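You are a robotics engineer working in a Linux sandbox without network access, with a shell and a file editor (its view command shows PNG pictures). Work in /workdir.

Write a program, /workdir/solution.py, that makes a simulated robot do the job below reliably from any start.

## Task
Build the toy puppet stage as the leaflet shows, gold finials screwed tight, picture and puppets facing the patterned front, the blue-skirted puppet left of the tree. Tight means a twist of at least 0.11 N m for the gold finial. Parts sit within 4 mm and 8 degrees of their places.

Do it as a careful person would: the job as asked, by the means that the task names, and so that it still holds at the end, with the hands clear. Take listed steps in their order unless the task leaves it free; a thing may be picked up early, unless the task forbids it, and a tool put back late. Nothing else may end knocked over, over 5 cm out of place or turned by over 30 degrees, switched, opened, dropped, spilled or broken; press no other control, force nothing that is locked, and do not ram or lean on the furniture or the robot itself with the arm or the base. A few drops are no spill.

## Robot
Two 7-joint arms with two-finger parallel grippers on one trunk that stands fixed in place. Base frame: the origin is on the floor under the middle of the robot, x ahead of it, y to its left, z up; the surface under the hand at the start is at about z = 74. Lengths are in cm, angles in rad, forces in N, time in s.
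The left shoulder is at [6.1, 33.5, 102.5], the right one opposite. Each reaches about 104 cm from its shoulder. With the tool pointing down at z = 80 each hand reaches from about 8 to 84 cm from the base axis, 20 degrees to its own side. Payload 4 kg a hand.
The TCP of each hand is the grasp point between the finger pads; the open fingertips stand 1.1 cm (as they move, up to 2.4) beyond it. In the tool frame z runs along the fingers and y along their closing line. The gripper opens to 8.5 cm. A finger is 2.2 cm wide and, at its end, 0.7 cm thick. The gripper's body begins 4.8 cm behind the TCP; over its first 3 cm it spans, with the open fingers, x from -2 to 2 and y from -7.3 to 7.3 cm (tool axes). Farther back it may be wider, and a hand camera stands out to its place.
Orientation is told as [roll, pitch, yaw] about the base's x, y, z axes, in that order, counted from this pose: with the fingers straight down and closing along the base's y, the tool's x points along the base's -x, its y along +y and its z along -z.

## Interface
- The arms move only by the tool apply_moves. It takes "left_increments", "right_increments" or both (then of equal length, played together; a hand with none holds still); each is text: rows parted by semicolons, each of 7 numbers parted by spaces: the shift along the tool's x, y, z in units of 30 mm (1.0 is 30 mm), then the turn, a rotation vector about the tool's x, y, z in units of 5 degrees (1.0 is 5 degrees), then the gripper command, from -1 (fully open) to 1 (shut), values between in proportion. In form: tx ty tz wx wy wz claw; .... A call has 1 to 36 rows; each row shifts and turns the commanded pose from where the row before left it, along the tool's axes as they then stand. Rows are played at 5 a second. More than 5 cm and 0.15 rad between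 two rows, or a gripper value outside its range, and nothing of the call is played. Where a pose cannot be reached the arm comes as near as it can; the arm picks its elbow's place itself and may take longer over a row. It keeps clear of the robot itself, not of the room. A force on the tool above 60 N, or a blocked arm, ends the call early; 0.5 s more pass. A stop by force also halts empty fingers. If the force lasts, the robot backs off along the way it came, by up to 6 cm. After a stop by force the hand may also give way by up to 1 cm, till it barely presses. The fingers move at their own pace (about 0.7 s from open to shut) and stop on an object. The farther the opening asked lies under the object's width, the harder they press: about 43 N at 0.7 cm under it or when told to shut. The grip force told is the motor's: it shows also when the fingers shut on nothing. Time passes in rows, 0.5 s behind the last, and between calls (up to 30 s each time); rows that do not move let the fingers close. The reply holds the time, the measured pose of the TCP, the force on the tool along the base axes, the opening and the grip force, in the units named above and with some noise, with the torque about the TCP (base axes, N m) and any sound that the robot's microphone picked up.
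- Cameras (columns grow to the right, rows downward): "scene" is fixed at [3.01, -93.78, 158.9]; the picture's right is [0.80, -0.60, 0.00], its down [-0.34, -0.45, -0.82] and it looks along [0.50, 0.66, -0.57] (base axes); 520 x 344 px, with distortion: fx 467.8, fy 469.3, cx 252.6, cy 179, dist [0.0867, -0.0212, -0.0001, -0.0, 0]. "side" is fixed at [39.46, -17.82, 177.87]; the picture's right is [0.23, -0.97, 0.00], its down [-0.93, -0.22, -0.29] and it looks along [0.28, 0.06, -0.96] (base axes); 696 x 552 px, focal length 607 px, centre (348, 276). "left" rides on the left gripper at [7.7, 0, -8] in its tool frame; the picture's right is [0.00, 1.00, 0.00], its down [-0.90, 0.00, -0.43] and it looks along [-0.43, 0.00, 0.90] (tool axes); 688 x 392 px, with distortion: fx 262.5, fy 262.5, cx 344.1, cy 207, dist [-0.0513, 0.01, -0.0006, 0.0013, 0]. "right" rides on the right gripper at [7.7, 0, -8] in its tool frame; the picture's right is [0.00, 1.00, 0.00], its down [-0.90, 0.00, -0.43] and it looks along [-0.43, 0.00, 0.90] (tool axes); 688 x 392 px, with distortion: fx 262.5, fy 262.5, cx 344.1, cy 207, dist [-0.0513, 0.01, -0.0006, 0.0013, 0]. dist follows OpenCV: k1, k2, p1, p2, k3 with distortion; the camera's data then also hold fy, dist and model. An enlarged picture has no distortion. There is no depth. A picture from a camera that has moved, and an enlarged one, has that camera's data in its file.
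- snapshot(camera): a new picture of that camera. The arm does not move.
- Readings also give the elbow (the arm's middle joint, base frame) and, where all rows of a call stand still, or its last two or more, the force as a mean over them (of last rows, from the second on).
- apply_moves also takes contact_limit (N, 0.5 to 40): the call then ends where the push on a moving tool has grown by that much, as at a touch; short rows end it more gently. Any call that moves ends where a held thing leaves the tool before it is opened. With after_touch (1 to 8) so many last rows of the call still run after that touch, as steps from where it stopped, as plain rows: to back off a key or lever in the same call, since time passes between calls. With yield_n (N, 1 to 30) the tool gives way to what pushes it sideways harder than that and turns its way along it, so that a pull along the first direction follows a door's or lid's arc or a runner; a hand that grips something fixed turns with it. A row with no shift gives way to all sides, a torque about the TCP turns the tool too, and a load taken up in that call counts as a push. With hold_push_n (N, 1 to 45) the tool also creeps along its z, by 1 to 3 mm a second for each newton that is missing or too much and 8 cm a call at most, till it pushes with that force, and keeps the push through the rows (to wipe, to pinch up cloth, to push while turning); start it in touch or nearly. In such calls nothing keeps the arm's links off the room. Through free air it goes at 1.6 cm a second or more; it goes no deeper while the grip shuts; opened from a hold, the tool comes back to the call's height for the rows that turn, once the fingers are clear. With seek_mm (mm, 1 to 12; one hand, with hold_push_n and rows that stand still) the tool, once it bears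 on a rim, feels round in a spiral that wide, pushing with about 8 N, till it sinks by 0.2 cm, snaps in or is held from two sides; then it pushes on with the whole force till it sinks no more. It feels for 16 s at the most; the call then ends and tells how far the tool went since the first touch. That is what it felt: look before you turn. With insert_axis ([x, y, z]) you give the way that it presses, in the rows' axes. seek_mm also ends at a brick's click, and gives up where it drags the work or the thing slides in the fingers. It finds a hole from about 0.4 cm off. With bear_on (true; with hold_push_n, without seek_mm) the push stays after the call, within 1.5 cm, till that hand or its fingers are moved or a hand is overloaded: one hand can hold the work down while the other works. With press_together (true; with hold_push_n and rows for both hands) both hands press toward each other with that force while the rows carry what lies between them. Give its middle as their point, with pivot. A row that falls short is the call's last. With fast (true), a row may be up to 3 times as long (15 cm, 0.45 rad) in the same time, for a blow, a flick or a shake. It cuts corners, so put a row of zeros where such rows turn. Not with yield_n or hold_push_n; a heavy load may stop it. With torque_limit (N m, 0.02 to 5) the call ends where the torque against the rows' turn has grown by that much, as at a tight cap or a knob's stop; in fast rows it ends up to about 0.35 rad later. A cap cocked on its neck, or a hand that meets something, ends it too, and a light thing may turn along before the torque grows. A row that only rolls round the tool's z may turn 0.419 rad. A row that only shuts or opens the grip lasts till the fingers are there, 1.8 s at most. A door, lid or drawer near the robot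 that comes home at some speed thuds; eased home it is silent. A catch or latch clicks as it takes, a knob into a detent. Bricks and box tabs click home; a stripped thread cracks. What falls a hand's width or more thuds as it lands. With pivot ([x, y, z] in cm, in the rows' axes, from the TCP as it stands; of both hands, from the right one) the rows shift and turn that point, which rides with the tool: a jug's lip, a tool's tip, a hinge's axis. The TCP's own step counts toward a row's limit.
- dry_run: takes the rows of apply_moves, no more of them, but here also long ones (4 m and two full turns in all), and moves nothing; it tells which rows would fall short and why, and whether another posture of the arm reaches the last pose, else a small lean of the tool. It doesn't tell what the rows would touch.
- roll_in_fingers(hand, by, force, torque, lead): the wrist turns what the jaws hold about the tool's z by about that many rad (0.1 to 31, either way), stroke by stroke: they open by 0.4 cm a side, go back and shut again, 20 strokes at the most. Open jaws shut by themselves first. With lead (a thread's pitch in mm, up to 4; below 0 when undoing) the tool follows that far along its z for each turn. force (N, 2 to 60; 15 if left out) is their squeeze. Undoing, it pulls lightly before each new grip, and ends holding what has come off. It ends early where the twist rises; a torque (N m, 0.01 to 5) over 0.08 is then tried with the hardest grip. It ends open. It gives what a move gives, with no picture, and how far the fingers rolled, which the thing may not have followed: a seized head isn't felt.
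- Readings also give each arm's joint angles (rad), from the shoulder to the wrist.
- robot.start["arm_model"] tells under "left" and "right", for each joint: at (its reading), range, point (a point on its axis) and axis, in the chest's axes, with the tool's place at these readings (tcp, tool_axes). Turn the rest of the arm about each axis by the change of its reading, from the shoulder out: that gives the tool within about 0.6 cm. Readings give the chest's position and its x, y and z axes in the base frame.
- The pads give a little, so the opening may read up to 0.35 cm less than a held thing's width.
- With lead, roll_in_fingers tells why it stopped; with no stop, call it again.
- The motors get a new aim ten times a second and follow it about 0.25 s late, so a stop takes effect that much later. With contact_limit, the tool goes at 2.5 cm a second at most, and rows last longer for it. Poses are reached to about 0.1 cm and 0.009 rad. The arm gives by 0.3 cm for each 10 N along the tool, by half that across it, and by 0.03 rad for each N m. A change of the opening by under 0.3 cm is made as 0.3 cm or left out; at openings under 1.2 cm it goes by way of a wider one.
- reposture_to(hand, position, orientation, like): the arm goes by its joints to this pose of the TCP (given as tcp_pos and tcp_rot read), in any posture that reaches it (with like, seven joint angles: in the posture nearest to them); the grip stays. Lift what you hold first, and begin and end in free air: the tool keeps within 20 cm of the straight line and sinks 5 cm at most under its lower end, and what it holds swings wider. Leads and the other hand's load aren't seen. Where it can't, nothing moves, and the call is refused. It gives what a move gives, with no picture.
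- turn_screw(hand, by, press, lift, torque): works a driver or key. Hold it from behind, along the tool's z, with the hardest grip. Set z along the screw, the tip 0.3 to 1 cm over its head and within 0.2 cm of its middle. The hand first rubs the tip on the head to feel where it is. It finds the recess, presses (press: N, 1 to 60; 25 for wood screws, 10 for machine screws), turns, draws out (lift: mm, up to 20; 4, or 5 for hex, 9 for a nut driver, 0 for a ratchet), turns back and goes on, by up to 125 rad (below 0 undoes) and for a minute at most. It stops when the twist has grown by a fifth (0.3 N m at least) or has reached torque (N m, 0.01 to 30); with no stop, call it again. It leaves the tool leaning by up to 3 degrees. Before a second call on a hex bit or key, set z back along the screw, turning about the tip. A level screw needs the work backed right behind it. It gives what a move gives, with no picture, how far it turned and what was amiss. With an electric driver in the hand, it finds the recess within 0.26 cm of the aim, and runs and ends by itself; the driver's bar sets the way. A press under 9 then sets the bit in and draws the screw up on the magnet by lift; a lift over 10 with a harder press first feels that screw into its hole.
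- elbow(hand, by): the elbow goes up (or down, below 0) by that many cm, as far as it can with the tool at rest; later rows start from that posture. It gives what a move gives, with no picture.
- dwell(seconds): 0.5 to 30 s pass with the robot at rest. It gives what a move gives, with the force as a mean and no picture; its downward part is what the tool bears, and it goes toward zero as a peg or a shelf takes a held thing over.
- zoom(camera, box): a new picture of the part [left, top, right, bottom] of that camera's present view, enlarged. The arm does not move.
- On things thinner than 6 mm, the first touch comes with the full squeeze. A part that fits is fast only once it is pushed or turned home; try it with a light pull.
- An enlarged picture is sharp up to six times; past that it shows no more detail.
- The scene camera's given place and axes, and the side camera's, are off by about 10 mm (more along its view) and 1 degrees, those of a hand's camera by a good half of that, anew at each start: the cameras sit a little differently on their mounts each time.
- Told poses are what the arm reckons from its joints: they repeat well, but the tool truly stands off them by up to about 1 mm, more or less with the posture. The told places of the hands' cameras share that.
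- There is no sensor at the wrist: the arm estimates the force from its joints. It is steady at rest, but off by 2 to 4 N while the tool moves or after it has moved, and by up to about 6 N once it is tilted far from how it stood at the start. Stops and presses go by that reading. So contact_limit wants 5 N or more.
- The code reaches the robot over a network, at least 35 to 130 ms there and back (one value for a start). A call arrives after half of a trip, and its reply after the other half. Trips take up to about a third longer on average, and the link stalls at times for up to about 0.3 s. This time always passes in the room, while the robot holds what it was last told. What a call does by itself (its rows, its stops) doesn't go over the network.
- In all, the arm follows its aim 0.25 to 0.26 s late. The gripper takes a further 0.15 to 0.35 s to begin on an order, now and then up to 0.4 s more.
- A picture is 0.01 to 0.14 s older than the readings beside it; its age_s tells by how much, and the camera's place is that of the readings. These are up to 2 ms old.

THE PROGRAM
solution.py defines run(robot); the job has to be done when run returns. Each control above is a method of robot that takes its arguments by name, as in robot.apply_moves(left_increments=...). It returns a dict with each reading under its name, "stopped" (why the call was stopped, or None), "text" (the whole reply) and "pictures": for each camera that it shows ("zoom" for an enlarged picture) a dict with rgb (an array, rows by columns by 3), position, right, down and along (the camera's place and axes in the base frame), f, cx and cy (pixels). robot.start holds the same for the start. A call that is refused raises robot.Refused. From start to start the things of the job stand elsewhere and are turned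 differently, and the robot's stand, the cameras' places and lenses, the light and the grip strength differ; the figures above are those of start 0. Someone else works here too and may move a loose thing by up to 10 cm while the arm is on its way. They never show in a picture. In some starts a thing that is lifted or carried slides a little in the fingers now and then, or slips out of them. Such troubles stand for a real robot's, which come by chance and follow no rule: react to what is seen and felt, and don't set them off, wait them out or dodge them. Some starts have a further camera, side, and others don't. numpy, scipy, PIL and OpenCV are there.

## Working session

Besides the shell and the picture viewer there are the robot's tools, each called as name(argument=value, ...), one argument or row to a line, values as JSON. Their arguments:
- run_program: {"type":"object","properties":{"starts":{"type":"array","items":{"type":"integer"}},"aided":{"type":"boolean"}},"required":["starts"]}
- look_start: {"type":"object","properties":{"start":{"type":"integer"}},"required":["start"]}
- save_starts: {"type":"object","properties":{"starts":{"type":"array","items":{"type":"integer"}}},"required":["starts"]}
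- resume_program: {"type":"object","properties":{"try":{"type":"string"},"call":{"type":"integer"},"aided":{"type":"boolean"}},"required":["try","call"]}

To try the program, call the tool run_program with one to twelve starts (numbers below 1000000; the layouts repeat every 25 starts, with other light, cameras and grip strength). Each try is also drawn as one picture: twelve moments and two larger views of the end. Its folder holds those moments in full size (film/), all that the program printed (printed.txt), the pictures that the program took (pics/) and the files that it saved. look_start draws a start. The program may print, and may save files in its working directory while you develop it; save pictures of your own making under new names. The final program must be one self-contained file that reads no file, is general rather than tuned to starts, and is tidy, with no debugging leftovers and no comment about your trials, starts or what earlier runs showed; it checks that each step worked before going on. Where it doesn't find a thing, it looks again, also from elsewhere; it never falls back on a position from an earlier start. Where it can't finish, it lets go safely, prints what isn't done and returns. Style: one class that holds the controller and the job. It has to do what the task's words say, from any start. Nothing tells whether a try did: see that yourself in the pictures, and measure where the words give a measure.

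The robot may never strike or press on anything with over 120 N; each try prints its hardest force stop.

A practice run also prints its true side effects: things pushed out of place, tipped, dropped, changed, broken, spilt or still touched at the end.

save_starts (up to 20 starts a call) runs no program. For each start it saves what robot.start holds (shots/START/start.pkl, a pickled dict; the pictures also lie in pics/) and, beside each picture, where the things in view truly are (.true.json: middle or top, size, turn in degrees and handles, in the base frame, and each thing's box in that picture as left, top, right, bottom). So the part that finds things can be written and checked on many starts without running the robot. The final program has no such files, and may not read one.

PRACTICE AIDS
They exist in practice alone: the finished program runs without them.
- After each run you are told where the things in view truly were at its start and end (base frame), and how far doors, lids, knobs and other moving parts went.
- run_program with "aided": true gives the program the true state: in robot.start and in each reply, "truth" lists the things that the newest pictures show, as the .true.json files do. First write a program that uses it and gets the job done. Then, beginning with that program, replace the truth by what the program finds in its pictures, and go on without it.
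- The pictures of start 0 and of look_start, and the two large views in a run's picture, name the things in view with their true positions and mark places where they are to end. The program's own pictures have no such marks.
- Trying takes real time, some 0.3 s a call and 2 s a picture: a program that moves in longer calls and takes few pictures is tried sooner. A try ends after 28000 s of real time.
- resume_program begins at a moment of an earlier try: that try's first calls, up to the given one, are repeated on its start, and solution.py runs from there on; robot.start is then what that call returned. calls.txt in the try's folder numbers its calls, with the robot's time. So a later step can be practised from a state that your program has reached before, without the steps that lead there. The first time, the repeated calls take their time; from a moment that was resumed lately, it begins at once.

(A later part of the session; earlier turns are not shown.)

```bash
cd /workdir && sed -n 1,480p work/src/f_job.py
```

```text
# -------------------------------------------------------------------------------- the job

class StageBuilder:
    """Drives both arms and builds the stage. A step that goes wrong raises RuntimeError."""

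    def __init__(self, robot):
        self.robot, self.state = robot, robot.start
        chest = pose(self.state["chest position"], np.transpose(self.state["chest axes"]))
        self.arms = {hand: arm_of(self.state["arm_model"][hand], chest) for hand in HANDS}
        self.jaws = dict.fromkeys(HANDS, WIDEST)
        self.held = dict.fromkeys(HANDS)
        self.mounts = {hand: np.eye(4) for hand in HANDS}
        self.bias = {hand: np.zeros(3) for hand in HANDS}
        self.lenses, self.grey = {}, {}
        for hand in HANDS:
            picture = self.state["pictures"][hand]
            mount = inv(self.tool(hand)) @ camera_of(picture)
            self.bias[hand] = picture["position"] - place(self.tool(hand), CAMERA_AT)
            self.lenses[hand] = Record(
                mount=pose(CAMERA_AT, mount[:3, :3]), f=picture["f"], cx=picture["cx"],
                cy=picture["cy"], size=np.array(picture["rgb"].shape[1::-1], float))
        self.table = TABLE_Z
        self.room = [self.keep_out(block((30, 150), 150, (0, TABLE_Z + 21)), np.eye(4))]
        self.parts = {name: Record(name=name, kind=kind, seat=seat, supports=supports)
                      for name, kind, seat, supports in STEPS}
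        for name in ("leaflet", *PACKINGS):
            self.parts[name] = Record(name=name, kind=name, seat=np.eye(4), supports=())
        for part in self.parts.values():
            vars(part).update(form=SHAPES[part.kind], use=HANDLING.get(part.kind), pose=None,
                              base=None, done=False, fit=0.0, seen=0.0, haunts=[],
                              packings=PACKINGS.get(part.name))

    @staticmethod
    def keep_out(corners, frame):
        return Record(form=shape([piece("black", corners)], 1), pose=frame)

    # ------------------------------------------------------------------------ what is where

    def tool(self, hand):
        rotation = Rotation.from_euler("xyz", self.state[hand + "_tcp_rot"]).as_matrix()
        return pose(self.state[hand + "_tcp_pos"] + self.bias[hand], rotation @ TOOL_DOWN)

    def joints(self, hand):
        return np.array(self.state[hand + "_joint angles"])

    def camera(self, hand):
        return self.tool(hand) @ self.lenses[hand].mount @ self.mounts[hand]

    def known(self, without=None):
        return [part for part in self.parts.values()
                if part.pose is not None and part is not without]

    def holding(self, part):
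        return next((hand for hand in HANDS if self.held[hand] is part), None)

    def group(self, base):
        """A board and the parts that stand in it."""
        return [part for part in self.known() if base.name in (part.name, part.base)]

    def load_balls(self, hand):
        """The hand and what it holds, as balls in the tool frame."""
        opening, part = self.state[hand + "_opening"], self.held[hand]
        balls = [hand_balls(width) for width in {opening, max(opening, self.jaws[hand])}]
        if part:
            balls.append(np.insert(place(part.in_hand, part.form.skin), 3, 0.1, axis=1))
        return np.vstack(balls)

    def bulk(self, hand):
        """A whole arm with its load, as a few large balls in the base frame."""
        balls = self.load_balls(hand)
        _, spread = np.unique((balls[:, :3] / 4).round(), axis=0, return_index=True)
        balls = np.vstack([balls[balls[:, 3] >= 2], balls[spread] * (1, 1, 1, 0) + (0, 0, 0, 2.5)])
        return np.vstack([carried(balls, self.tool(hand))[0],
                          link_balls(self.arms[hand], self.joints(hand))])

    def robot_balls(self, hand):
        balls = carried(hand_balls(self.state[hand + "_opening"]), self.tool(hand))[0]
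        return np.vstack([balls, link_balls(self.arms[hand], self.joints(hand))])

    # ------------------------------------------------------------------------------- moving

    def call(self, control, **arguments):
        self.state = reply = {**self.state, **getattr(self.robot, control)(**arguments)}
        for hand, part in self.held.items():
            if part and reply[hand + "_opening"] < 0.5 * part.grip.width:
                self.held[hand], part.pose = None, None
                raise RuntimeError(f"the {part.name} slipped out of the fingers")
            if part:
                part.pose = self.tool(hand) @ part.in_hand
        return reply

    def play(self, hand, poses, **limits):
        """Takes a hand through poses, one a row. Tells whether nothing stopped it."""
        claw = np.clip(1 - 2 * self.jaws[hand] / WIDEST, -1, 1)
        if poses:
            poses = line(self.tool(hand), poses[0], 4.9, 0.145) + poses[1:]
        steps = [inv(here) @ there for here, there in zip([self.tool(hand), *poses], poses)]
        rows = [" ".join(f"{value:.5f}" for value in (*step[:3, 3] / 3,
                                                      *np.degrees(turn_of(step)) / 5, claw))
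                for step in steps + [np.eye(4)]]
        for first in range(0, len(rows), 36):
            increments = {hand + "_increments": ";".join(rows[first:first + 36])}
            if self.call("apply_moves", **increments, **limits)["stopped"]:
                return False
        return True

    def set_jaws(self, hand, opening):
        self.jaws[hand] = opening
        self.play(hand, [])

    def slide(self, hand, goal, step=0.6):
        self.play(hand, line(self.tool(hand), goal, step, step / 12))

    def feel(self, hand, goal, step=0.4):
        """Goes straight and gently toward a pose. Tells whether it got there without a touch."""
        for _ in range(8):
            before = self.tool(hand)
            if self.play(hand, line(before, goal, step, step / 12), contact_limit=TOUCH):
                return True
            if apart(before, self.tool(hand))[0] < 0.25 + step:
                break
        return False

    def settle(self, hand, goal, point, tolerance=0.025):
        """Nudges the tool until a point that rides with it stands where `goal` puts it."""
        local = place(inv(goal), point)
        for attempt in range(7):
            tool = self.tool(hand)
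            error = point - place(tool, local)
            askew = apart(tool, goal)[1] > 0.009 + tolerance / 10 and attempt < 2
            if not askew and norm(error * (1, 1, 0.3)) < tolerance + 0.008 * attempt:
                return
            self.slide(hand, goal if askew else shifted(tool, error), 0.3)

    def ways(self, hand, goal):
        """Paths to a pose, quickest first: more or less raised and drawn back, and turning
        either the short way or as the joints would."""
        arm, start, joints = self.arms[hand], self.tool(hand), self.joints(hand)

        def laid(turning, vias):
            across = [pose(at, frame[:3, :3])
                      for at, frame in zip(np.linspace(*vias, len(turning)), turning)]
            path = line(start, across[0]) + across + line(across[-1], goal)
            return np.array([start, *(within_reach(arm, tool) for tool in path[:-1]), goal])

        ends = postures(arm, goal)
        ends = ends[np.argsort(norm(ends - joints, axis=1) + 2 * strain(arm, ends))]
        corners, turnings = np.array([start[:3, 3], goal[:3, 3]]), [[start, *line(start, goal)]]
        for end in [*ends[:1], *ends[np.abs(ends - ends[:1])[:, 4:].max(1) > 2.5][:1]]:
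            end = follow(arm, end, [goal] * 2)
            if end is not None:
                count = int(max(norm(end[-1] - joints) / 0.07, apart(start, goal)[0] / 1.5)) + 2
                turnings.append([forward(arm, q)[0] for q in np.linspace(joints, end[-1], count)])
        options = []
        for turning in turnings:
            trail = follow(arm, joints, laid(turning, corners))
            if trail is None:
                continue
            angle = apart(np.array(turning[1:]), np.array(turning[:-1]))[1].sum()
            for up, back in itertools.product((0, 4, 9, 15, 23, 32), (0, 7, 15, 26)):
                vias = np.c_[np.minimum(corners[:, 0], max(corners[:, 0].max() - back, 36)),
                             corners[:, 1], np.maximum(corners[:, 2], corners[:, 2].min() + up)]
                length = norm(vias - corners, axis=1).sum() + norm(vias[1] - vias[0])
                cost = (length + 18 * angle) / 22 + 2 * strain(arm, trail[-1])
                if all(abs(cost - option[0]) > 0.02 for option in options):
                    options.append((cost, turning, vias))
            if strain(arm, trail[-1]) < 1:
                break
        for cost, turning, vias in sorted(options, key=lambda option: option[0]):
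            yield cost, laid(turning, vias)

    def route(self, hand, goal, then=(), alone=False, margin=2.0):
        """A clear way to a pose from which the arm can go on through `then`, or None."""
        arm, load, other = self.arms[hand], self.load_balls(hand), self.bulk(OTHER[hand])
        obstacles, setbacks = self.known(self.held[hand]) + self.room, 0
        for cost, path in self.ways(hand, goal):
            balls = carried(load, path)
            gaps = clearance(balls, obstacles)
            if not alone:
                gaps = np.minimum(gaps, ball_gap(balls[:, ::3], other) - 2)
            if gaps[-1] < 0 or setbacks > 4:
                return None
            lengths, angles = apart(path[:-1], path[1:])
            gone = np.r_[0, np.cumsum(lengths + 12 * angles)]
            needed = np.minimum(gaps[0] + gone / 8, gaps[-1] + (gone[-1] - gone) / 8)
            if (gaps < np.minimum(margin, needed - 0.3)).any():
                continue
            setbacks += 1
            trail = follow(arm, self.joints(hand), [*path, *then])
            if trail is None or strain(arm, trail).max() > strain(arm, trail[0]) + 6:
                continue
            links = np.array([link_balls(arm, joints) for joints in [*trail[::3], trail[-1]]])
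            link_gaps = ball_gap(links, other)
            if clearance(links, obstacles).min() > margin and (
                    alone or link_gaps.min() > min(3, link_gaps[0] - 0.5)):
                hand_gaps = ball_gap(carried(load[::3], [*path, *then]), other)
                apartness = min(link_gaps.min(), hand_gaps.min())
                return Record(cost=cost + 0.4 * max(12 - apartness, 0), poses=paced(path, gaps, 2.5 if self.held[hand] else 4.5),
                                                            strain=strain(arm, trail[-1]), apartness=apartness)
        return None

    def best_route(self, hand, goals, alone=False, **conditions):
        """The cheapest route to one of several (cost, pose) goals."""
        arm, start, other = self.arms[hand], self.tool(hand), self.bulk(OTHER[hand])
        least = [cost + np.dot(apart(start, goal), (1, 18)) / 22 for cost, goal in goals]
        best, tried = None, 0
        for k in np.argsort(least):
            if best and (least[k] > best.cost or tried > 7) or tried > 30:
                break
            cost, goal = goals[k]
            end = easiest(arm, goal)
            if end is None or best and least[k] + 2 * strain(arm, end) > best.cost:
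                continue
            if alone or ball_gap(link_balls(arm, end), other) > 4:
                route, tried = self.route(hand, goal, alone=alone, **conditions), tried + 1
                if route and (not best or route.cost + cost < best.cost):
                    best, route.cost = route, route.cost + cost
        return best

    def ease(self, hand):
        """Raises an elbow that has drifted out to one side."""
        arm, joints = self.arms[hand], self.joints(hand)
        options = postures(arm, self.tool(hand))
        options = np.vstack([joints, options[np.abs(options - joints).max(1) < 1.8]])
        best = options[strain(arm, options).argmin()]
        rise = forward(arm, best)[1][3, 2] - forward(arm, joints)[1][3, 2]
        if strain(arm, best) < strain(arm, joints) - 0.3 and rise > 1:
            self.call("elbow", hand=hand, by=float(rise))

    def travel(self, hand, goals, then=(), right_of_way=True, needed=True):
        """Takes a hand to one of several goals; with the right of way, the other makes room."""
        for margin, afresh in ((2.0, False), (1.2, False), (0.6, True), (0.6, False)):
            if afresh and not needed:
                return False
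            if afresh:
                self.unwind(hand, goals)
            self.ease(hand)
            route = right_of_way and self.best_route(hand, goals, True, then=then, margin=margin)
            if route and route.apartness < 6:
                route = self.park(OTHER[hand])
            route = route or self.best_route(hand, goals, then=then, margin=margin)
            if route and (margin < 1 or route.strain < 4) and self.drive(hand, route):
                return True
        raise RuntimeError(f"the {hand} hand has no clear way")

    def drive(self, hand, route):
        """Follows a route. Tells whether the arm came to its end."""
        if not self.play(hand, route.poses):
            raise RuntimeError(f"the {hand} hand was held up on its way")
        return np.dot(apart(self.tool(hand), route.poses[-1]), (1, 15)) < 1.5

    def park(self, hand):
        """Takes a hand up and out to its own side."""
        arm = self.arms[hand]
        wrist = arm.shoulder + (48, 12 * np.sign(arm.shoulder[1]), 34)
        goals = [(6 * tilt, pose(wrist, turn(yaw * Z) @ turn(tilt * X) @ turn(roll * Z) @ TOOL_DOWN)
                  @ pose(arm.hand * Z))
                 for tilt, yaw, roll in np.vstack([grid([0], [0], spaced(3, 0.5)),
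                                                   grid([0.7, 1.4], spaced(3, 1), spaced(3, 1))])]
        for margin in (2.0, 1.2, 0.6):
            self.ease(hand)
            route = self.best_route(hand, goals, margin=margin)
            if route and self.drive(hand, route):
                return
        raise RuntimeError(f"the {hand} hand has no clear way back")

    def unwind(self, hand, goals):
        """Parks a hand and there turns the joints into a fresh posture that suits its goal."""
        arm = self.arms[hand]
        ends = (easiest(arm, goal) for _, goal in sorted(goals, key=lambda entry: entry[0]))
        joints = next((end for end in ends if end is not None), None)
        if joints is None:
            raise RuntimeError(f"the {hand} hand cannot reach that far")
        self.park(hand)
        joints[:4] = easiest(arm, pose(arm.shoulder + (48, 0, 1), TOOL_DOWN))[:4] * (0, 1, 0, 1)
        tool = forward(arm, joints)[0]
        self.call("reposture_to", hand=hand, position=tool[:3, 3].tolist(), like=joints.tolist(),
                  orientation=Rotation.from_matrix(tool[:3, :3] @ TOOL_DOWN).as_euler("xyz").tolist())

    # ------------------------------------------------------------------------------ looking

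    def photo(self, hand, points=None):
        """An enlarged picture of some points, or of all that a hand's camera sees."""
        lens = self.lenses[hand]
        half = middle = lens.size / 2
        if points is not None:
            view = Record(pose=self.camera(hand), **vars(lens))
            spots = np.clip(np.transpose(project(view, points)[:2]), 0, lens.size)
            half = half * np.clip((np.ptp(spots, axis=0) / lens.size).max() * 1.15 + 0.04, 1 / 6, 1)
            middle = np.clip((spots.min(0) + spots.max(0)) / 2, half, lens.size - half)
        box = np.r_[middle - half, middle + half].tolist()
        picture = self.call("zoom", camera=hand, box=box)["pictures"]["zoom"]
        view = Record(hand=hand, pose=camera_of(picture) @ self.mounts[hand], f=picture["f"],
                      cx=picture["cx"], cy=picture["cy"], maps=None)
        view.cover = robot_cover(view, np.vstack([self.robot_balls(side) for side in HANDS]),
                                 picture["rgb"].shape[:2])
        if hand not in self.grey:
            self.grey[hand] = table_grey(view, picture["rgb"])
        view.image = np.float32(picture["rgb"] / self.grey[hand])
        return view

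    def visible(self, eye, marks, balls):
        """How much a camera would see of a tip or of its mouth, whichever is less."""
        clear = ball_depth(eye, unit(marks - eye), balls) > norm(marks - eye, axis=1)
        clear &= ~blocked(eye, marks, self.known(), 1.3)
        return min(clear[:-6].mean(), clear[-6:].mean())

    def aimed(self, hand, eye, target, roll):
        """The tool pose that has a target in the clear part of the camera's view."""
        ahead = unit(target - eye)
        right = unit(np.cross(Z, ahead))
        rotation = np.c_[right, np.cross(ahead, right), ahead] @ turn(roll * Z) @ turn(-0.17 * X)
        return pose(eye, rotation) @ inv(self.lenses[hand].mount)

    def watch(self, hand, marks, earlier, needed):
        """Takes a hand to where it sees some marks, across the earlier lines of sight."""
        arm, target = self.arms[hand], marks.mean(0)
        self.jaws[hand] = WIDEST
        balls, goals = self.robot_balls(OTHER[hand]), []
        beside = wrist_of(arm, self.tool(OTHER[hand]))[1]
        for azimuth, rise, span in grid(np.arange(24) * np.pi / 12, (0.25, 0.5, 0.75), (30, 40, 52)):
            sight = turn(azimuth * Z) @ (np.cos(rise), 0, np.sin(rise))
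            eye = target + span * sight
            if norm(eye - arm.shoulder) > arm.reach + 15 or any(sight @ old > 0.93 for old in earlier):
                continue
            tools = np.array([self.aimed(hand, eye, target, roll) for roll in spaced(2.8, 0.7)])
            wrists = wrist_of(arm, tools)
            spans, aside = norm(wrists, axis=1), (wrists[:, 1] - beside) * np.sign(arm.shoulder[1])
            tools = tools[(spans > 34) & (spans < arm.reach - 2) & (aside > 10) & (wrists[:, 0] > 8)]
            seen = len(tools) and self.visible(eye, marks, balls)
            if seen > 0.3:
                cost = (10 * doubt([*earlier, sight]) * bool(earlier) + 25 * (1 - seen) + span / 6
                        + 4 * abs(rise - 0.5))
                goals += [(cost, tool) for tool in tools]
        if goals:
            balls = carried(hand_balls(WIDEST)[::3], [tool for _, tool in goals])
            gaps = np.minimum(clearance(balls, self.known() + self.room),
                              ball_gap(balls, self.bulk(OTHER[hand])) - 4)
            goals = [goal for goal, gap in zip(goals, gaps) if gap > 3]
        return bool(goals) and self.travel(hand, goals, right_of_way=False, needed=needed)

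    def overlook(self, shift=(0, 0, 0)):
        """Wide pictures from above the table's front edge, one with each free hand."""
        hands = [hand for hand in HANDS if not self.held[hand]]
        for hand in hands:
            self.jaws[hand] = WIDEST
            eye = np.add((38, 15 if hand == "left" else -35, self.table + 46), shift)
            self.travel(hand, [(8 * abs(roll), self.aimed(hand, eye, eye + (28, 0, -46), roll))
                               for roll in spaced(0.6, 0.15)])
        return [self.photo(hand) for hand in hands]

    def corners(self, part):
        return place(part.pose, part.form.corners)

    def guesses(self, part, frames, views, reach):
        """Fitted copies of a resting part, each searched for round a pose; the best first."""
        form, found = part.form, []
        shifts = grid(*[spaced(reach, form.grain)] * 2, [0])
        for frame in frames:
            turned = [about(place(frame, form.middle), yaw * np.pi / form.turns * Z) @ frame
                      for yaw in spaced(2, 1)]
            frame = match(form, views, turned, shifts, Z)[1]
            found.append(trial(part, frame, (pose(place(frame, form.middle)), SLIDING), views,
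                               self.known(), (1.2, 0.6)))
        return sorted(found, key=lambda guess: -guess.score)

    def confirm(self, base, views):
        """Measures a thing, with all that stands in it, in closer pictures than some wide ones.
        Forgets it if it is not there."""
        group = self.group(base)
        corners = np.vstack([self.corners(item) for item in group])
        fit([(group, pose(place(base.pose, base.form.middle)), SLIDING)],
            [self.photo(view.hand, corners) for view in views], self.known(), (1.0, 0.45, 0.2))
        if borne_out(group) < 0.4:
            self.forget(base)

    def search(self, part, views):
        """Looks for a part on the free parts of the table, and where it has stood before."""
        form = part.form
        places = grid(np.arange(40, 96), np.arange(-66, 44), [self.table])
        free = clearance(np.insert(places + Z, 3, 0, axis=1)[:, None], self.known()) > 0.8
        frames = likely_places(form, views, pose(-form.low[:, 2].min() * Z), places[free], 3)
        for guess in self.guesses(part, frames + part.haunts, views, 1.5 + 0.12 * form.radius):
            middle = np.r_[place(guess.pose, form.middle), 0][None]
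            if part.pose is None and guess.score > 1.1 and clearance(middle, self.known()) > 0:
                part.pose = guess.pose
                if part.packings:
                    self.orient(part, views)
                self.confirm(part, views)

    def forget(self, part):
        for item in self.group(part):
            item.pose = item.base = None

    def missing(self):
        """The things whose places are not known, but for those that stand in a board."""
        packed = [name for board in PACKINGS for name in self.parts[board].packings[0]]
        return [part for part in self.parts.values() if part.pose is None and part.name not in packed]

    def find(self, parts):
        """Searches for things, from further lookouts if need be."""
        for shift in LOOKOUTS:
            parts = [part for part in parts if part.pose is None]
            views = self.overlook(shift) if parts else []
            for part in parts:
                self.search(part, views)

    @staticmethod
    def need(*parts):
        if any(part.pose is None for part in parts):
            raise RuntimeError("not found: " + ", ".join(p.name for p in parts if p.pose is None))

    def orient(self, board, views):
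        """Decides which way round a board lies and what stands where in it."""
        options = []
        for quarter in range(4):
            frame = board.pose @ pose(rotation=turn(quarter * np.pi / 2 * Z))
            guess, scores = trial(board, frame, (frame, SLIDING), views, self.known(), (1.2, 0.6)), {}
            for packing in board.packings:
                keys = [(name, socket.tobytes()) for name, socket in packing.items()]
                for (name, socket), key in zip(packing.items(), keys):
                    if key not in scores:
                        form, frame = self.parts[name].form, guess.pose @ socket
                        looks = [template(form, frame, view, guess.pose[2, 3]) for view in views]
                        scores[key] = agreement(views, looks, copies(
                            frame, grid(spaced(1, 0.33), spaced(1, 0.33), [0]))).max()
                options.append((guess.score + 0.02 * guess.pose[0, 0] + sum(map(scores.get, keys)),
                                guess.pose, packing))
        _, board.pose, packing = max(options, key=lambda option: option[0])
        board.packings = [dict(packing)]
        self.tidy(board)

    def tidy(self, board):
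        """Takes a board to lie level, with all its parts straight in it. Gives that group."""
        board.pose = upright(board.pose)
        board.pose[2, 3] = self.table + BOARD_HEIGHT[board.name]
        for name, socket in board.packings[0].items():
            self.parts[name].pose, self.parts[name].base = board.pose @ socket, board.name
        return self.group(board)

    def calibrate(self, floor):
        """Measures how the cameras sit on the hands, from pictures of the floor."""
        views = [self.photo(hand, self.corners(floor)) for hand in HANDS]
        for hand, side in zip(HANDS, SIDES):
            for offset, roll in (((-14, 12 * side, 36), -1.2 * side),
                                 ((-18, 0, 36), np.pi), ((-28, 16 * side, 34), 1.4 * side)):
                eye = floor.pose[:3, 3] + offset
                self.travel(hand, [(8 * abs(more), self.aimed(hand, eye, floor.pose[:3, 3],
                                                              roll + more))
                                   for more in spaced(0.6, 0.3)])
                views.append(self.photo(hand, self.corners(floor)))
            self.park(hand)
        for reaches in ((1.6, 1.0, 0.5), (0.4, 0.2)):
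            fit([([floor], floor.pose, (1, 1, 0.1, 0.001, 0.001, 0.06))], views, [floor], reaches,
                self.mounts)
        if floor.fit < 0.4:
            raise RuntimeError("the cameras could not be measured against the floor")

    def survey(self):
        floor, finials = self.parts["floor"], [self.parts[name] for name in FINIALS]
        self.find([floor])
        self.need(floor)
        self.calibrate(floor)
        self.table = floor.pose[2, 3] - BOARD_HEIGHT["floor"]
        self.find(sorted(self.missing(), key=lambda part: -part.form.radius))
        self.need(*(part for part in self.parts.values() if part.name != "leaflet"))
        for part, frame in zip(finials, sorted((item.pose for item in finials),
                                               key=lambda frame: -frame[1, 3])):
            part.pose = frame
        foot = pose((*floor.pose[:2, 3], self.table), turn(np.arctan(np.tan(heading(floor.pose))) * Z))
        self.room = [self.keep_out(corners, foot) for corners in (TABLE, *ROOM)]

    # ------------------------------------------------------------------------------ picking

    def mouths(self, part):
        """Where a part's tips go in, by the measured poses of what takes them."""
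        supports = [self.parts[name] for name in part.supports]
        return np.array([place(item.pose @ inv(item.seat) @ part.seat, mouth)
                         for item, mouth in zip(supports, part.use.mouths)])
```

```bash
cd /workdir && sed -n 481,946p work/src/f_job.py
```

```text
    def entry(self, part, spin):
        """The pose in which a part's tips just meet their mouths."""
        mouths, tips = self.mouths(part), part.use.tips
        yaw = heading(self.parts["floor"].pose @ part.seat) + spin
        if len(tips) == 2:
            yaw = np.arctan2(*(mouths[0] - mouths[1])[:2] * (-1, 1))
        return pose(mouths.mean(0), turn(yaw * Z)) @ pose(-tips.mean(0))

    def hover(self, part, spin):
        return shifted(self.entry(part, spin), self.parts["floor"].pose[:3, :3] @ part.use.hover)

    def lift_of(self, part):
        """How far a part has to rise to come clear of the others."""
        rises = np.arange(1.5, 20, 0.5)
        skin = np.insert(place(part.pose, part.form.skin), 3, 0, axis=1)
        gaps = clearance(skin + rises[:, None, None] * (0, 0, 1, 0), self.known(part))
        return rises[np.argmax(gaps > 0.9)] * Z

    def approach(self, hand, tool, grip):
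        """The poses before a grip: where the hand looks first, and just short of the part."""
        arm = self.arms[hand]
        *farther, near = (within_reach(arm, tool @ pose(-(grip.depth + more) * Z))
                          for more in (6, 3, 1))
        return next((far for far in farther if len(postures(arm, far))), near), near

    def stance_cost(self, hand, part, grip, frames, gap):
        """What it costs to grip a part that stands at the first of some poses and to take it
        through the others; infinite where the arm cannot, or the open hand has no room."""
        arm, tools = self.arms[hand], np.array(frames) @ grip.pose
        far, near = self.approach(hand, tools[0], grip)
        joints = [easiest(arm, tool) for tool in (near, tools[0], tools[-1])]
        if any(posture is None for posture in joints):
            return np.inf
        opened, shut = hand_balls(grip.width + 2 * gap), hand_balls(grip.width)
        others = self.known(part) + self.room
        path = carried(opened, [far, *line(far, near, 3), *line(near, tools[0], 1)])
        if clearance(path, [Record(form=part.form, pose=frames[0])]).min() < 0.3:
            return np.inf
        room = min(clearance(path, others).min(), clearance(carried(shut, tools), others).min())
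        if room < 0.15:
            return np.inf
        return strain(arm, np.array(joints)).max() + 3 * max(1 - room, 0)

    def choose_grip(self, part):
        """The hand and grip that suit both where a part lies and where it goes."""
        use, lift, options = part.use, self.lift_of(part), []
        spins = np.arange(use.twins) * 2 * np.pi / use.twins
        picks = [part.pose @ pose(rotation=turn(spin * Z)) for spin in spins]
        picks = [(3.0 * (use.twins == 2 and frame[0, 0] < 0), [frame, shifted(frame, lift)])
                 for frame in picks]
        if part.kind == "backdrop" and part.base:
            leaning = part.pose @ pose(rotation=turn(-0.05 * Y))
            picks.append((6.0, [leaning, shifted(leaning, lift)]))
        places = []
        for spin in spins if use.twins > 2 else [0]:
            entry = self.entry(part, spin)
            places.append((0.0, [shifted(entry, (use.short - use.depth) * Z),
                                 shifted(entry, 0.8 * Z), self.hover(part, spin)]))

        def reachable(hand, grip, stances):
            arm, found = self.arms[hand], []
            for k, (cost, frames) in enumerate(stances):
                spans = norm(wrist_of(arm, np.array(frames) @ grip.pose), axis=1)
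                if 27 < spans.min() and spans.max() < arm.reach:
                    found.append((cost + 0.8 * max(spans.max() - arm.reach + 3, 0), k))
            return sorted(found)

        def cheapest(hand, grip, stances, ranked, gap):
            best = (np.inf, 0)
            for cost, k in ranked:
                if cost < best[0] - 0.3:
                    best = min(best, (cost + self.stance_cost(hand, part, grip, stances[k][1], gap),
                                      k))
            return best

        for hand, grip in itertools.product(HANDS, use.grips):
            ranks = reachable(hand, grip, picks), reachable(hand, grip, places)
            if all(ranks):
                options.append((grip.cost + ranks[0][0][0] + ranks[1][0][0], hand, grip, ranks))
        best = Record(cost=np.inf)
        for least, hand, grip, ranks in sorted(options, key=lambda option: option[0]):
            if least > best.cost - 0.3:
                break
            place_cost, k = cheapest(hand, grip, places, ranks[1], RELEASE_GAP)
            if place_cost < best.cost:
                pick_cost, j = cheapest(hand, grip, picks, ranks[0], APPROACH_GAP)
                cost = grip.cost + pick_cost + place_cost
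                if cost < best.cost:
                    best = Record(cost=cost, hand=hand, grip=grip, spin=spins[k],
                                  stance=inv(part.pose) @ picks[j][1][0])
        if best.cost == np.inf:
            raise RuntimeError(f"no grip suits the {part.name}")
        return best

    def spot(self, hand, part):
        """Measures a part before the hand that is about to take it."""
        base, before = self.parts[part.base or part.name], part.pose
        middle, corners = place(before, part.form.middle), self.corners(part)
        views = [self.photo(hand, np.vstack([corners + 3 * side for side in (X, -X, Y, -Y)]))]
        if part.base:
            views.append(self.photo(hand, self.corners(base)))
            freedoms = [(self.group(base), base.pose, SLIDING), ([part], before, STANDING)]
        else:
            part.pose = self.guesses(part, [before], views, 3)[0].pose
            freedoms = [([part], pose(middle), SLIDING)]
        fit(freedoms, views, self.known(), (1.0, 0.4, 0.15))
        if part.use.twins > 2:
            part.pose = facing_as(part.pose, before)
        if borne_out(self.group(base)) < 0.35 or borne_out([part]) < 0.25:
            self.forget(base)
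            raise RuntimeError(f"the {part.name} is not where it was")
        if norm(place(part.pose, part.form.middle) - middle) > 1.5:
            raise RuntimeError(f"the {part.name} was moved")

    def reach_for(self, hand, part, grip, stance, then=()):
        """Brings the open fingers round a part, looking twice on the way."""
        def goal():
            return part.pose @ stance @ grip.pose

        self.jaws[hand] = grip.width + 2 * APPROACH_GAP
        far, near = self.approach(hand, goal(), grip)
        self.travel(hand, [(0, far)], [*line(far, near), *line(near, goal()), *then])
        self.spot(hand, part)
        self.slide(hand, self.approach(hand, goal(), grip)[1], 1.2)
        self.spot(hand, part)
        self.slide(hand, self.approach(hand, goal(), grip)[1])
        if not self.feel(hand, goal(), 0.5):
            raise RuntimeError(f"the fingers met something on the way to the {part.name}")
        self.settle(hand, goal(), goal()[:3, 3], 0.06)
        if np.dot(apart(self.tool(hand), goal()), (1, 5)) > 0.7:
            raise RuntimeError(f"the {hand} hand falls short of the {part.name}")
        return goal()

    def pick(self, part):
        """Takes a part and lifts it clear. Gives the hand that holds it."""
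        plan = self.choose_grip(part)
        hand, grip, lift = plan.hand, plan.grip, self.lift_of(part)
        goal = self.reach_for(hand, part, grip, plan.stance)
        offset = inv(self.tool(hand)) @ goal
        self.set_jaws(hand, 0)
        if abs(self.state[hand + "_opening"] - grip.width) > 0.4:
            self.set_jaws(hand, grip.width + 2 * APPROACH_GAP)
            raise RuntimeError(f"the fingers did not close on the {part.name}")
        if part.base:
            del self.parts[part.base].packings[0][part.name]
        part.in_hand = nudge(np.r_[offset[:3, 3] * (1, 0, 1), turn_of(offset) * Y]) @ inv(grip.pose)
        part.haunts = [part.pose, self.parts["floor"].pose @ part.seat]
        self.held[hand], part.grip, part.spin, part.base = part, grip, plan.spin, None
        self.slide(hand, within_reach(self.arms[hand], shifted(self.tool(hand), lift)))
        return hand

    # ------------------------------------------------------------------------------ placing

    def junctions(self, part):
        """For each tip, two rings of six marks round it and one round its mouth."""
        ring = lathe([(0.7, 0)], count=6)
        return [np.vstack([tip + ring + 0.3 * Z, tip + ring + 1.6 * Z, mouth + ring])
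                for tip, mouth in zip(place(part.pose, part.use.tips), self.mouths(part))]

    def junction_photos(self, hand, part):
        eye, views = self.camera(hand)[:3, 3], []
        balls = np.vstack([self.robot_balls(side) for side in HANDS])
        lens = Record(pose=self.camera(hand), cover=np.full((392, 688), np.inf),
                      **vars(self.lenses[hand]))
        for k, marks in enumerate(self.junctions(part)):
            if (norm(eye - marks[0]) < 62 and pixels(lens, marks)[2].all()
                    and self.visible(eye, marks, balls) > 0.3):
                views.append(self.photo(hand, np.vstack([marks, marks[-6:] - 1.5 * Z])))
                views[-1].junction, views[-1].sight = k, unit(eye - marks.mean(0))
        return views

    def sightings(self, hand, part, tip):
        """Pictures of a whole part, and close ones of where it goes in.

        If a tip is given, the other hand moves until that tip was seen from two sides.
        """
        observer, corners = OTHER[hand], self.corners(part)
        corners = np.vstack([corners + 1.5 * Z, corners - 3 * Z])
        wholes, details = [self.photo(hand, corners)], self.junction_photos(hand, part)
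        for moves_left in (0,) if tip is None else (3, 2, 1, 0):
            more = self.junction_photos(observer, part)
            if more or tip is None:
                wholes.append(self.photo(observer, corners))
            details += more
            sights = [view.sight for view in details if view.junction == tip]
            if (not moves_left or len(wholes) > 1 and doubt(sights) < CROSSED
                    or not self.watch(observer, self.junctions(part)[tip], sights, len(wholes) == 1)):
                break
        return wholes, details

    def stage_freedoms(self, part, afresh):
        """How the stage may have shifted, and within it the parts that take another."""
        floor = self.parts["floor"]
        group = [item for item in (self.tidy(floor) if afresh else self.group(floor))
                 if item is not part]
        freedoms = [(group, floor.pose, np.multiply(RESTING, 3 if afresh else 1))]
        for support in group:
            if support.name in part.supports and support is not floor:
                riders = [item for item in group
                          if len(part.supports) == 1 and support.name in item.supports]
                freedoms.append(([support, *riders], support.pose, SWAYING))
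        return freedoms

    def follow_slide(self, hand, part, views):
        """Finds a held part anew if it has slid or swung between the pads."""
        tool, parts = self.tool(hand), self.known()
        pad, closing = tool @ pose(Z), tool[:3, 1]
        best = trial(part, part.pose, (pad, PINCHED), views, parts, (0.6, 0.3))
        for swing, shift in ((0.3, 2.4), (1.0, 3.6)):
            frames = [about(pad[:3, 3], angle * closing) @ part.pose for angle in spaced(swing, 0.1)]
            shifts = grid(spaced(shift, 0.3), [0], spaced(shift, 0.3)) @ tool[:3, :3].T
            slid = trial(part, match(part.form, views, frames, shifts, closing)[1], (pad, PINCHED),
                         views, parts, (0.6, 0.3))
            if slid.score > best.score + 0.15:
                best, part.pose = slid, slid.pose
            if best.fit > 0.45:
                return

    def measure(self, hand, part, tip=None):
        """Measures a held part against what it goes into; afresh and closely at a given tip."""
        wholes, details = self.sightings(hand, part, tip)
        tool, afresh = self.tool(hand), tip is not None
        if afresh:
            askew = turn_of(inv(tool) @ part.pose @ part.grip.pose)
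            part.pose = about(place(part.pose, part.form.middle),
                              -tool[:3, :3] @ (askew * (1, 0, 1))) @ part.pose
        self.follow_slide(hand, part, wholes)
        freedoms = self.stage_freedoms(part, afresh)
        fit([([part], tool @ pose(Z), np.multiply(PINCHED, 1 if afresh else 0.3)), *freedoms],
            wholes + details, self.known(), (0.6, 0.3, 0.12) if afresh else (0.3, 0.12))
        part.in_hand = inv(tool) @ part.pose
        if part.fit < 0.25:
            raise RuntimeError(f"the {part.name} could not be made out in the fingers")
        if borne_out(freedoms[0][0]) < 0.3:
            raise RuntimeError("the stage is not where it was")

    def sunk(self, part):
        """How far each tip stands under its mouth; far below zero if it is beside it."""
        offsets = self.mouths(part) - place(part.pose, part.use.tips)
        return np.where(norm(offsets[:, :2], axis=1) < 0.8, offsets[:, 2], -np.inf)

    def poise(self, hand, part, k, offset):
        """Holds one tip of a part just over its mouth. Of two tips, the first leads."""
        tips, goal = part.use.tips, self.entry(part, part.spin)
        if len(tips) == 2:
            goal = goal @ pose(rotation=turn(-LEAD / np.ptp(tips[:, 1]) * X))
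        point = self.mouths(part)[k] + offset
        goal = shifted(goal, point - place(goal, tips[k])) @ inv(part.in_hand)
        rise = (point - place(part.pose, tips[k]))[2]
        if rise > 0.15:
            self.slide(hand, within_reach(self.arms[hand], shifted(self.tool(hand), rise * Z)), 0.3)
        if apart(self.tool(hand), goal)[0] > 1.5:
            hover = self.parts["floor"].pose[:3, :3] @ part.use.hover
            self.slide(hand, shifted(goal, hover - offset), 0.5)
            self.feel(hand, goal)
        return goal, point

    def enter(self, hand, part):
        """Brings each tip of a held part into its mouth, one after the other."""
        for k in range(len(part.use.tips)):
            for offset in TRIAL_OFFSETS:
                if self.sunk(part)[k] > 0.25:
                    break
                self.slide(hand, self.poise(hand, part, k, 0.4 * Z)[0], 0.3)
                self.measure(hand, part, k)
                offset = self.parts["floor"].pose[:3, :3] @ offset
                self.settle(hand, *self.poise(hand, part, k, 0.3 * Z + offset))
                self.feel(hand, shifted(self.tool(hand), -0.8 * Z), 0.12)
                self.measure(hand, part)
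            if self.sunk(part)[k] < 0.25:
                raise RuntimeError(f"the {part.name} would not go in")

    def lower(self, hand, part):
        """Levels a part that has entered and lowers it home."""
        home = part.use.depth - part.use.short
        for _ in range(3):
            entry = self.entry(part, part.spin)
            sunk = entry[2, 3] - part.pose[2, 3]
            for depth in np.r_[np.arange(sunk + 0.3, home - 1, 4.0), max(home - 0.4, sunk)]:
                self.feel(hand, shifted(entry, -depth * Z) @ inv(part.in_hand), 0.35)
            self.feel(hand, shifted(self.tool(hand), -0.6 * Z), 0.12)
            self.measure(hand, part)
            if self.sunk(part).min() > home - 0.25:
                return
        raise RuntimeError(f"the {part.name} would not go home")

    def release(self, hand, grip):
        self.held[hand] = None
        self.set_jaws(hand, grip.width + 2 * RELEASE_GAP)
        far, near = self.approach(hand, self.tool(hand), grip)
        self.play(hand, line(self.tool(hand), near, 0.8) + line(near, far))

    def check(self, hand, part, short=0.0):
        """Makes sure that a part which has been let go sits in its place, or `short` above it."""
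        floor = self.parts["floor"]
        for tip in (None, 0):
            wholes, details = self.sightings(hand, part, tip)
            freedoms = self.stage_freedoms(part, tip is not None)
            fit([([part], part.pose, LOOSE), *freedoms], wholes + details, self.known())
            seat = floor.pose @ part.seat
            if part.use.twins > 2:
                part.pose = facing_as(part.pose, seat)
            if (part.fit > 0.25 and apart(part.pose, seat)[1] < 0.12
                    and self.sunk(part).min() > part.use.depth - short - 0.25):
                part.base, floor.packings[0][part.name] = "floor", shifted(part.seat, short * Z)
                return
        raise RuntimeError(f"the {part.name} does not sit in its place")

    # ----------------------------------------------------------------------------- screwing

    def choose_stroke(self, part, frame):
        """The hand, grip and longest run of stances in which a finial can be turned clockwise."""
        others, options = self.known(part) + self.room, []
        for count in (31, 21, 16, 11, 6):
            for hand, grip, first in itertools.product(HANDS, part.use.grips, np.arange(12) * 0.26):
                stances = np.array([pose(angle * PITCH / (2 * np.pi) * Z, turn((first + angle) * Z))
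                                    for angle in -STROKE_STEP * np.arange(count)])
                arm, tools = self.arms[hand], frame @ stances @ grip.pose
                if norm(wrist_of(arm, tools), axis=1).max() > arm.reach - 1:
                    continue
                joints = easiest(arm, tools[count // 2])
                trails = [] if joints is None else [
                    follow(arm, joints, half) for half in (tools[count // 2::-1], tools[count // 2:])]
                if trails and all(trail is not None for trail in trails):
                    options.append((strain(arm, np.vstack(trails)).max() + grip.cost / 2,
                                    hand, grip, stances))
            for cost, hand, grip, stances in sorted(options, key=lambda option: option[0]):
                balls = carried(hand_balls(grip.width + 2 * APPROACH_GAP), frame @ stances @ grip.pose)
                if cost < 4 and clearance(balls, others).min() > 0.15:
                    return hand, grip, stances
            options.clear()
        raise RuntimeError(f"neither hand can turn the {part.name}")

    def stroke(self, hand, part, squeeze, tools):
        """Grips a finial, turns it through some poses, lets go and turns back."""
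        width = part.use.grips[0].width
        self.settle(hand, tools[0], part.pose[:3, 3], 0.07)
        self.set_jaws(hand, width - squeeze)
        if self.state[hand + "_opening"] < width - 0.25:
            raise RuntimeError(f"the {part.name} is not between the fingers")
        self.play(hand, tools[1:])
        self.set_jaws(hand, width + 1.0)
        self.play(hand, tools[apart(np.array(tools), self.tool(hand))[1].argmin()::-1])

    def flutes(self, hand, part):
        """Measures a finial between the open fingers. Gives the ripple of its flutes."""
        view = self.photo(hand, self.corners(part))
        fit([([part], part.pose, CENTRING)], [view], self.known())
        if part.fit < 0.3:
            raise RuntimeError(f"the {part.name} is not between the fingers")
        return fluting(view, part)

    def screw(self, part):
        """Turns a finial down its thread in a light grip, in short strokes toward the end, until its
        flutes no longer follow the fingers. A little turn in a firm grip then adds to that twist."""
        floor, period = self.parts["floor"], 2 * np.pi / FLUTES
        hand, grip, stances = self.choose_stroke(part, upright(floor.pose @ part.seat))
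        part.pose = facing_as(part.pose, floor.pose @ part.seat)
        self.reach_for(hand, part, grip, stances[0], part.pose @ stances @ grip.pose)
        part.pose = upright(part.pose)
        ripple = self.flutes(hand, part)
        for _ in range(int(1.3 * THREAD / (SHORT_STROKE * STROKE_STEP))):
            steps = int(np.clip((THREAD - part.turned) / STROKE_STEP, SHORT_STROKE, len(stances) - 1))
            angle = steps * STROKE_STEP
            self.stroke(hand, part, LIGHT, list(part.pose @ stances[:steps + 1] @ grip.pose))
            part.turned += angle
            part.pose = shifted(part.pose, -angle * PITCH / (2 * np.pi) * Z * (part.turned < THREAD))
            floor.packings[0][part.name] = shifted(
                part.seat, max(1 - part.turned / THREAD, 0) * part.use.short * Z)
            before, ripple = ripple, self.flutes(hand, part)
            lag = (angle - np.angle(np.vdot(before, ripple)) / FLUTES + 0.1) % period - 0.1
            part.turned -= lag
            if lag > 0.2 and part.turned > THREAD:
                self.stroke(hand, part, FIRM, list(part.pose @ stances[:3] @ grip.pose))
                self.release(hand, grip)
                return self.check(hand, part)
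            if lag > 0.2:
                part.turned = THREAD + 0.1
        raise RuntimeError(f"the {part.name} does not get tight")

    # ------------------------------------------------------------------------------ the job

    def install(self, part):
        self.need(self.parts["floor"], part)
        if part.base != "floor":
            hand = self.holding(part) or self.pick(part)
            self.travel(hand, [(0, self.hover(part, part.spin) @ inv(part.in_hand))])
            self.measure(hand, part, 0)
            self.enter(hand, part)
            self.lower(hand, part)
            self.release(hand, part.grip)
            self.check(hand, part, part.use.short)
            part.turned = 0.0
        if part.kind == "finial":
            self.screw(part)
        part.done = True

    def inspect(self):
        """Looks at the finished stage once more, and closely at any part that seems amiss."""
        floor = self.parts["floor"]
        self.need(floor)
        views = self.overlook()
        self.tidy(floor)
        self.confirm(floor, views)
        self.need(floor)
        for part in self.group(floor):
            if part is not floor and borne_out([part]) < 0.35:
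                part.done = False
                self.check("left", part)
                part.done = True

    def retreat(self, hand):
        """Draws a hand back from its work: an empty one along its fingers, a full one upward."""
        arm, part, tool = self.arms[hand], self.held[hand], self.tool(hand)
        if part:
            self.slide(hand, within_reach(arm, shifted(tool, self.lift_of(part))))
            self.park(hand)
        elif self.jaws[hand] < WIDEST:
            self.set_jaws(hand, max(self.jaws[hand], self.state[hand + "_opening"] + RELEASE_GAP))
            self.feel(hand, within_reach(arm, tool @ pose(-8 * Z)))

    def recover(self):
        """Clears the hands, looks over the table and searches for whatever has moved."""
        for hand in HANDS:
            self.retreat(hand)
        views = self.overlook()
        for part in self.known():
            if not part.base and part.pose is not None and not self.holding(part):
                self.confirm(part, views)
        self.find(sorted(self.missing(), key=lambda part: -part.form.radius))

    def persist(self, step, *arguments):
        """Tries a step until it works. Tells whether it did."""
        for attempt in range(ATTEMPTS):
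            try:
                if attempt:
                    self.recover()
                step(*arguments)
                return True
            except (RuntimeError, self.robot.Refused) as trouble:
                print(trouble)
        return False

    def withdraw(self, hand):
        """Puts back what a hand still holds, and takes the hand away."""
        part = self.held[hand]
        self.retreat(hand)
        if part:
            goal = part.haunts[0] @ inv(part.in_hand)
            self.travel(hand, [(0, shifted(goal, 3.5 * Z))])
            self.feel(hand, shifted(goal, -0.5 * Z), 0.2)
            self.release(hand, part.grip)
        self.park(hand)

    def build(self):
        parts = [self.parts[name] for name, *_ in STEPS]
        if self.persist(self.survey) and all(self.persist(self.install, part) for part in parts):
            self.persist(self.inspect)
        for hand in sorted(HANDS, key=lambda hand: self.held[hand] is not None):
            self.persist(self.withdraw, hand)
        undone = [part.name for part in parts if not part.done]
        print("Not done: " + ", ".join(undone) if undone else "The stage is built.")


def run(robot):
    StageBuilder(robot).build()
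```

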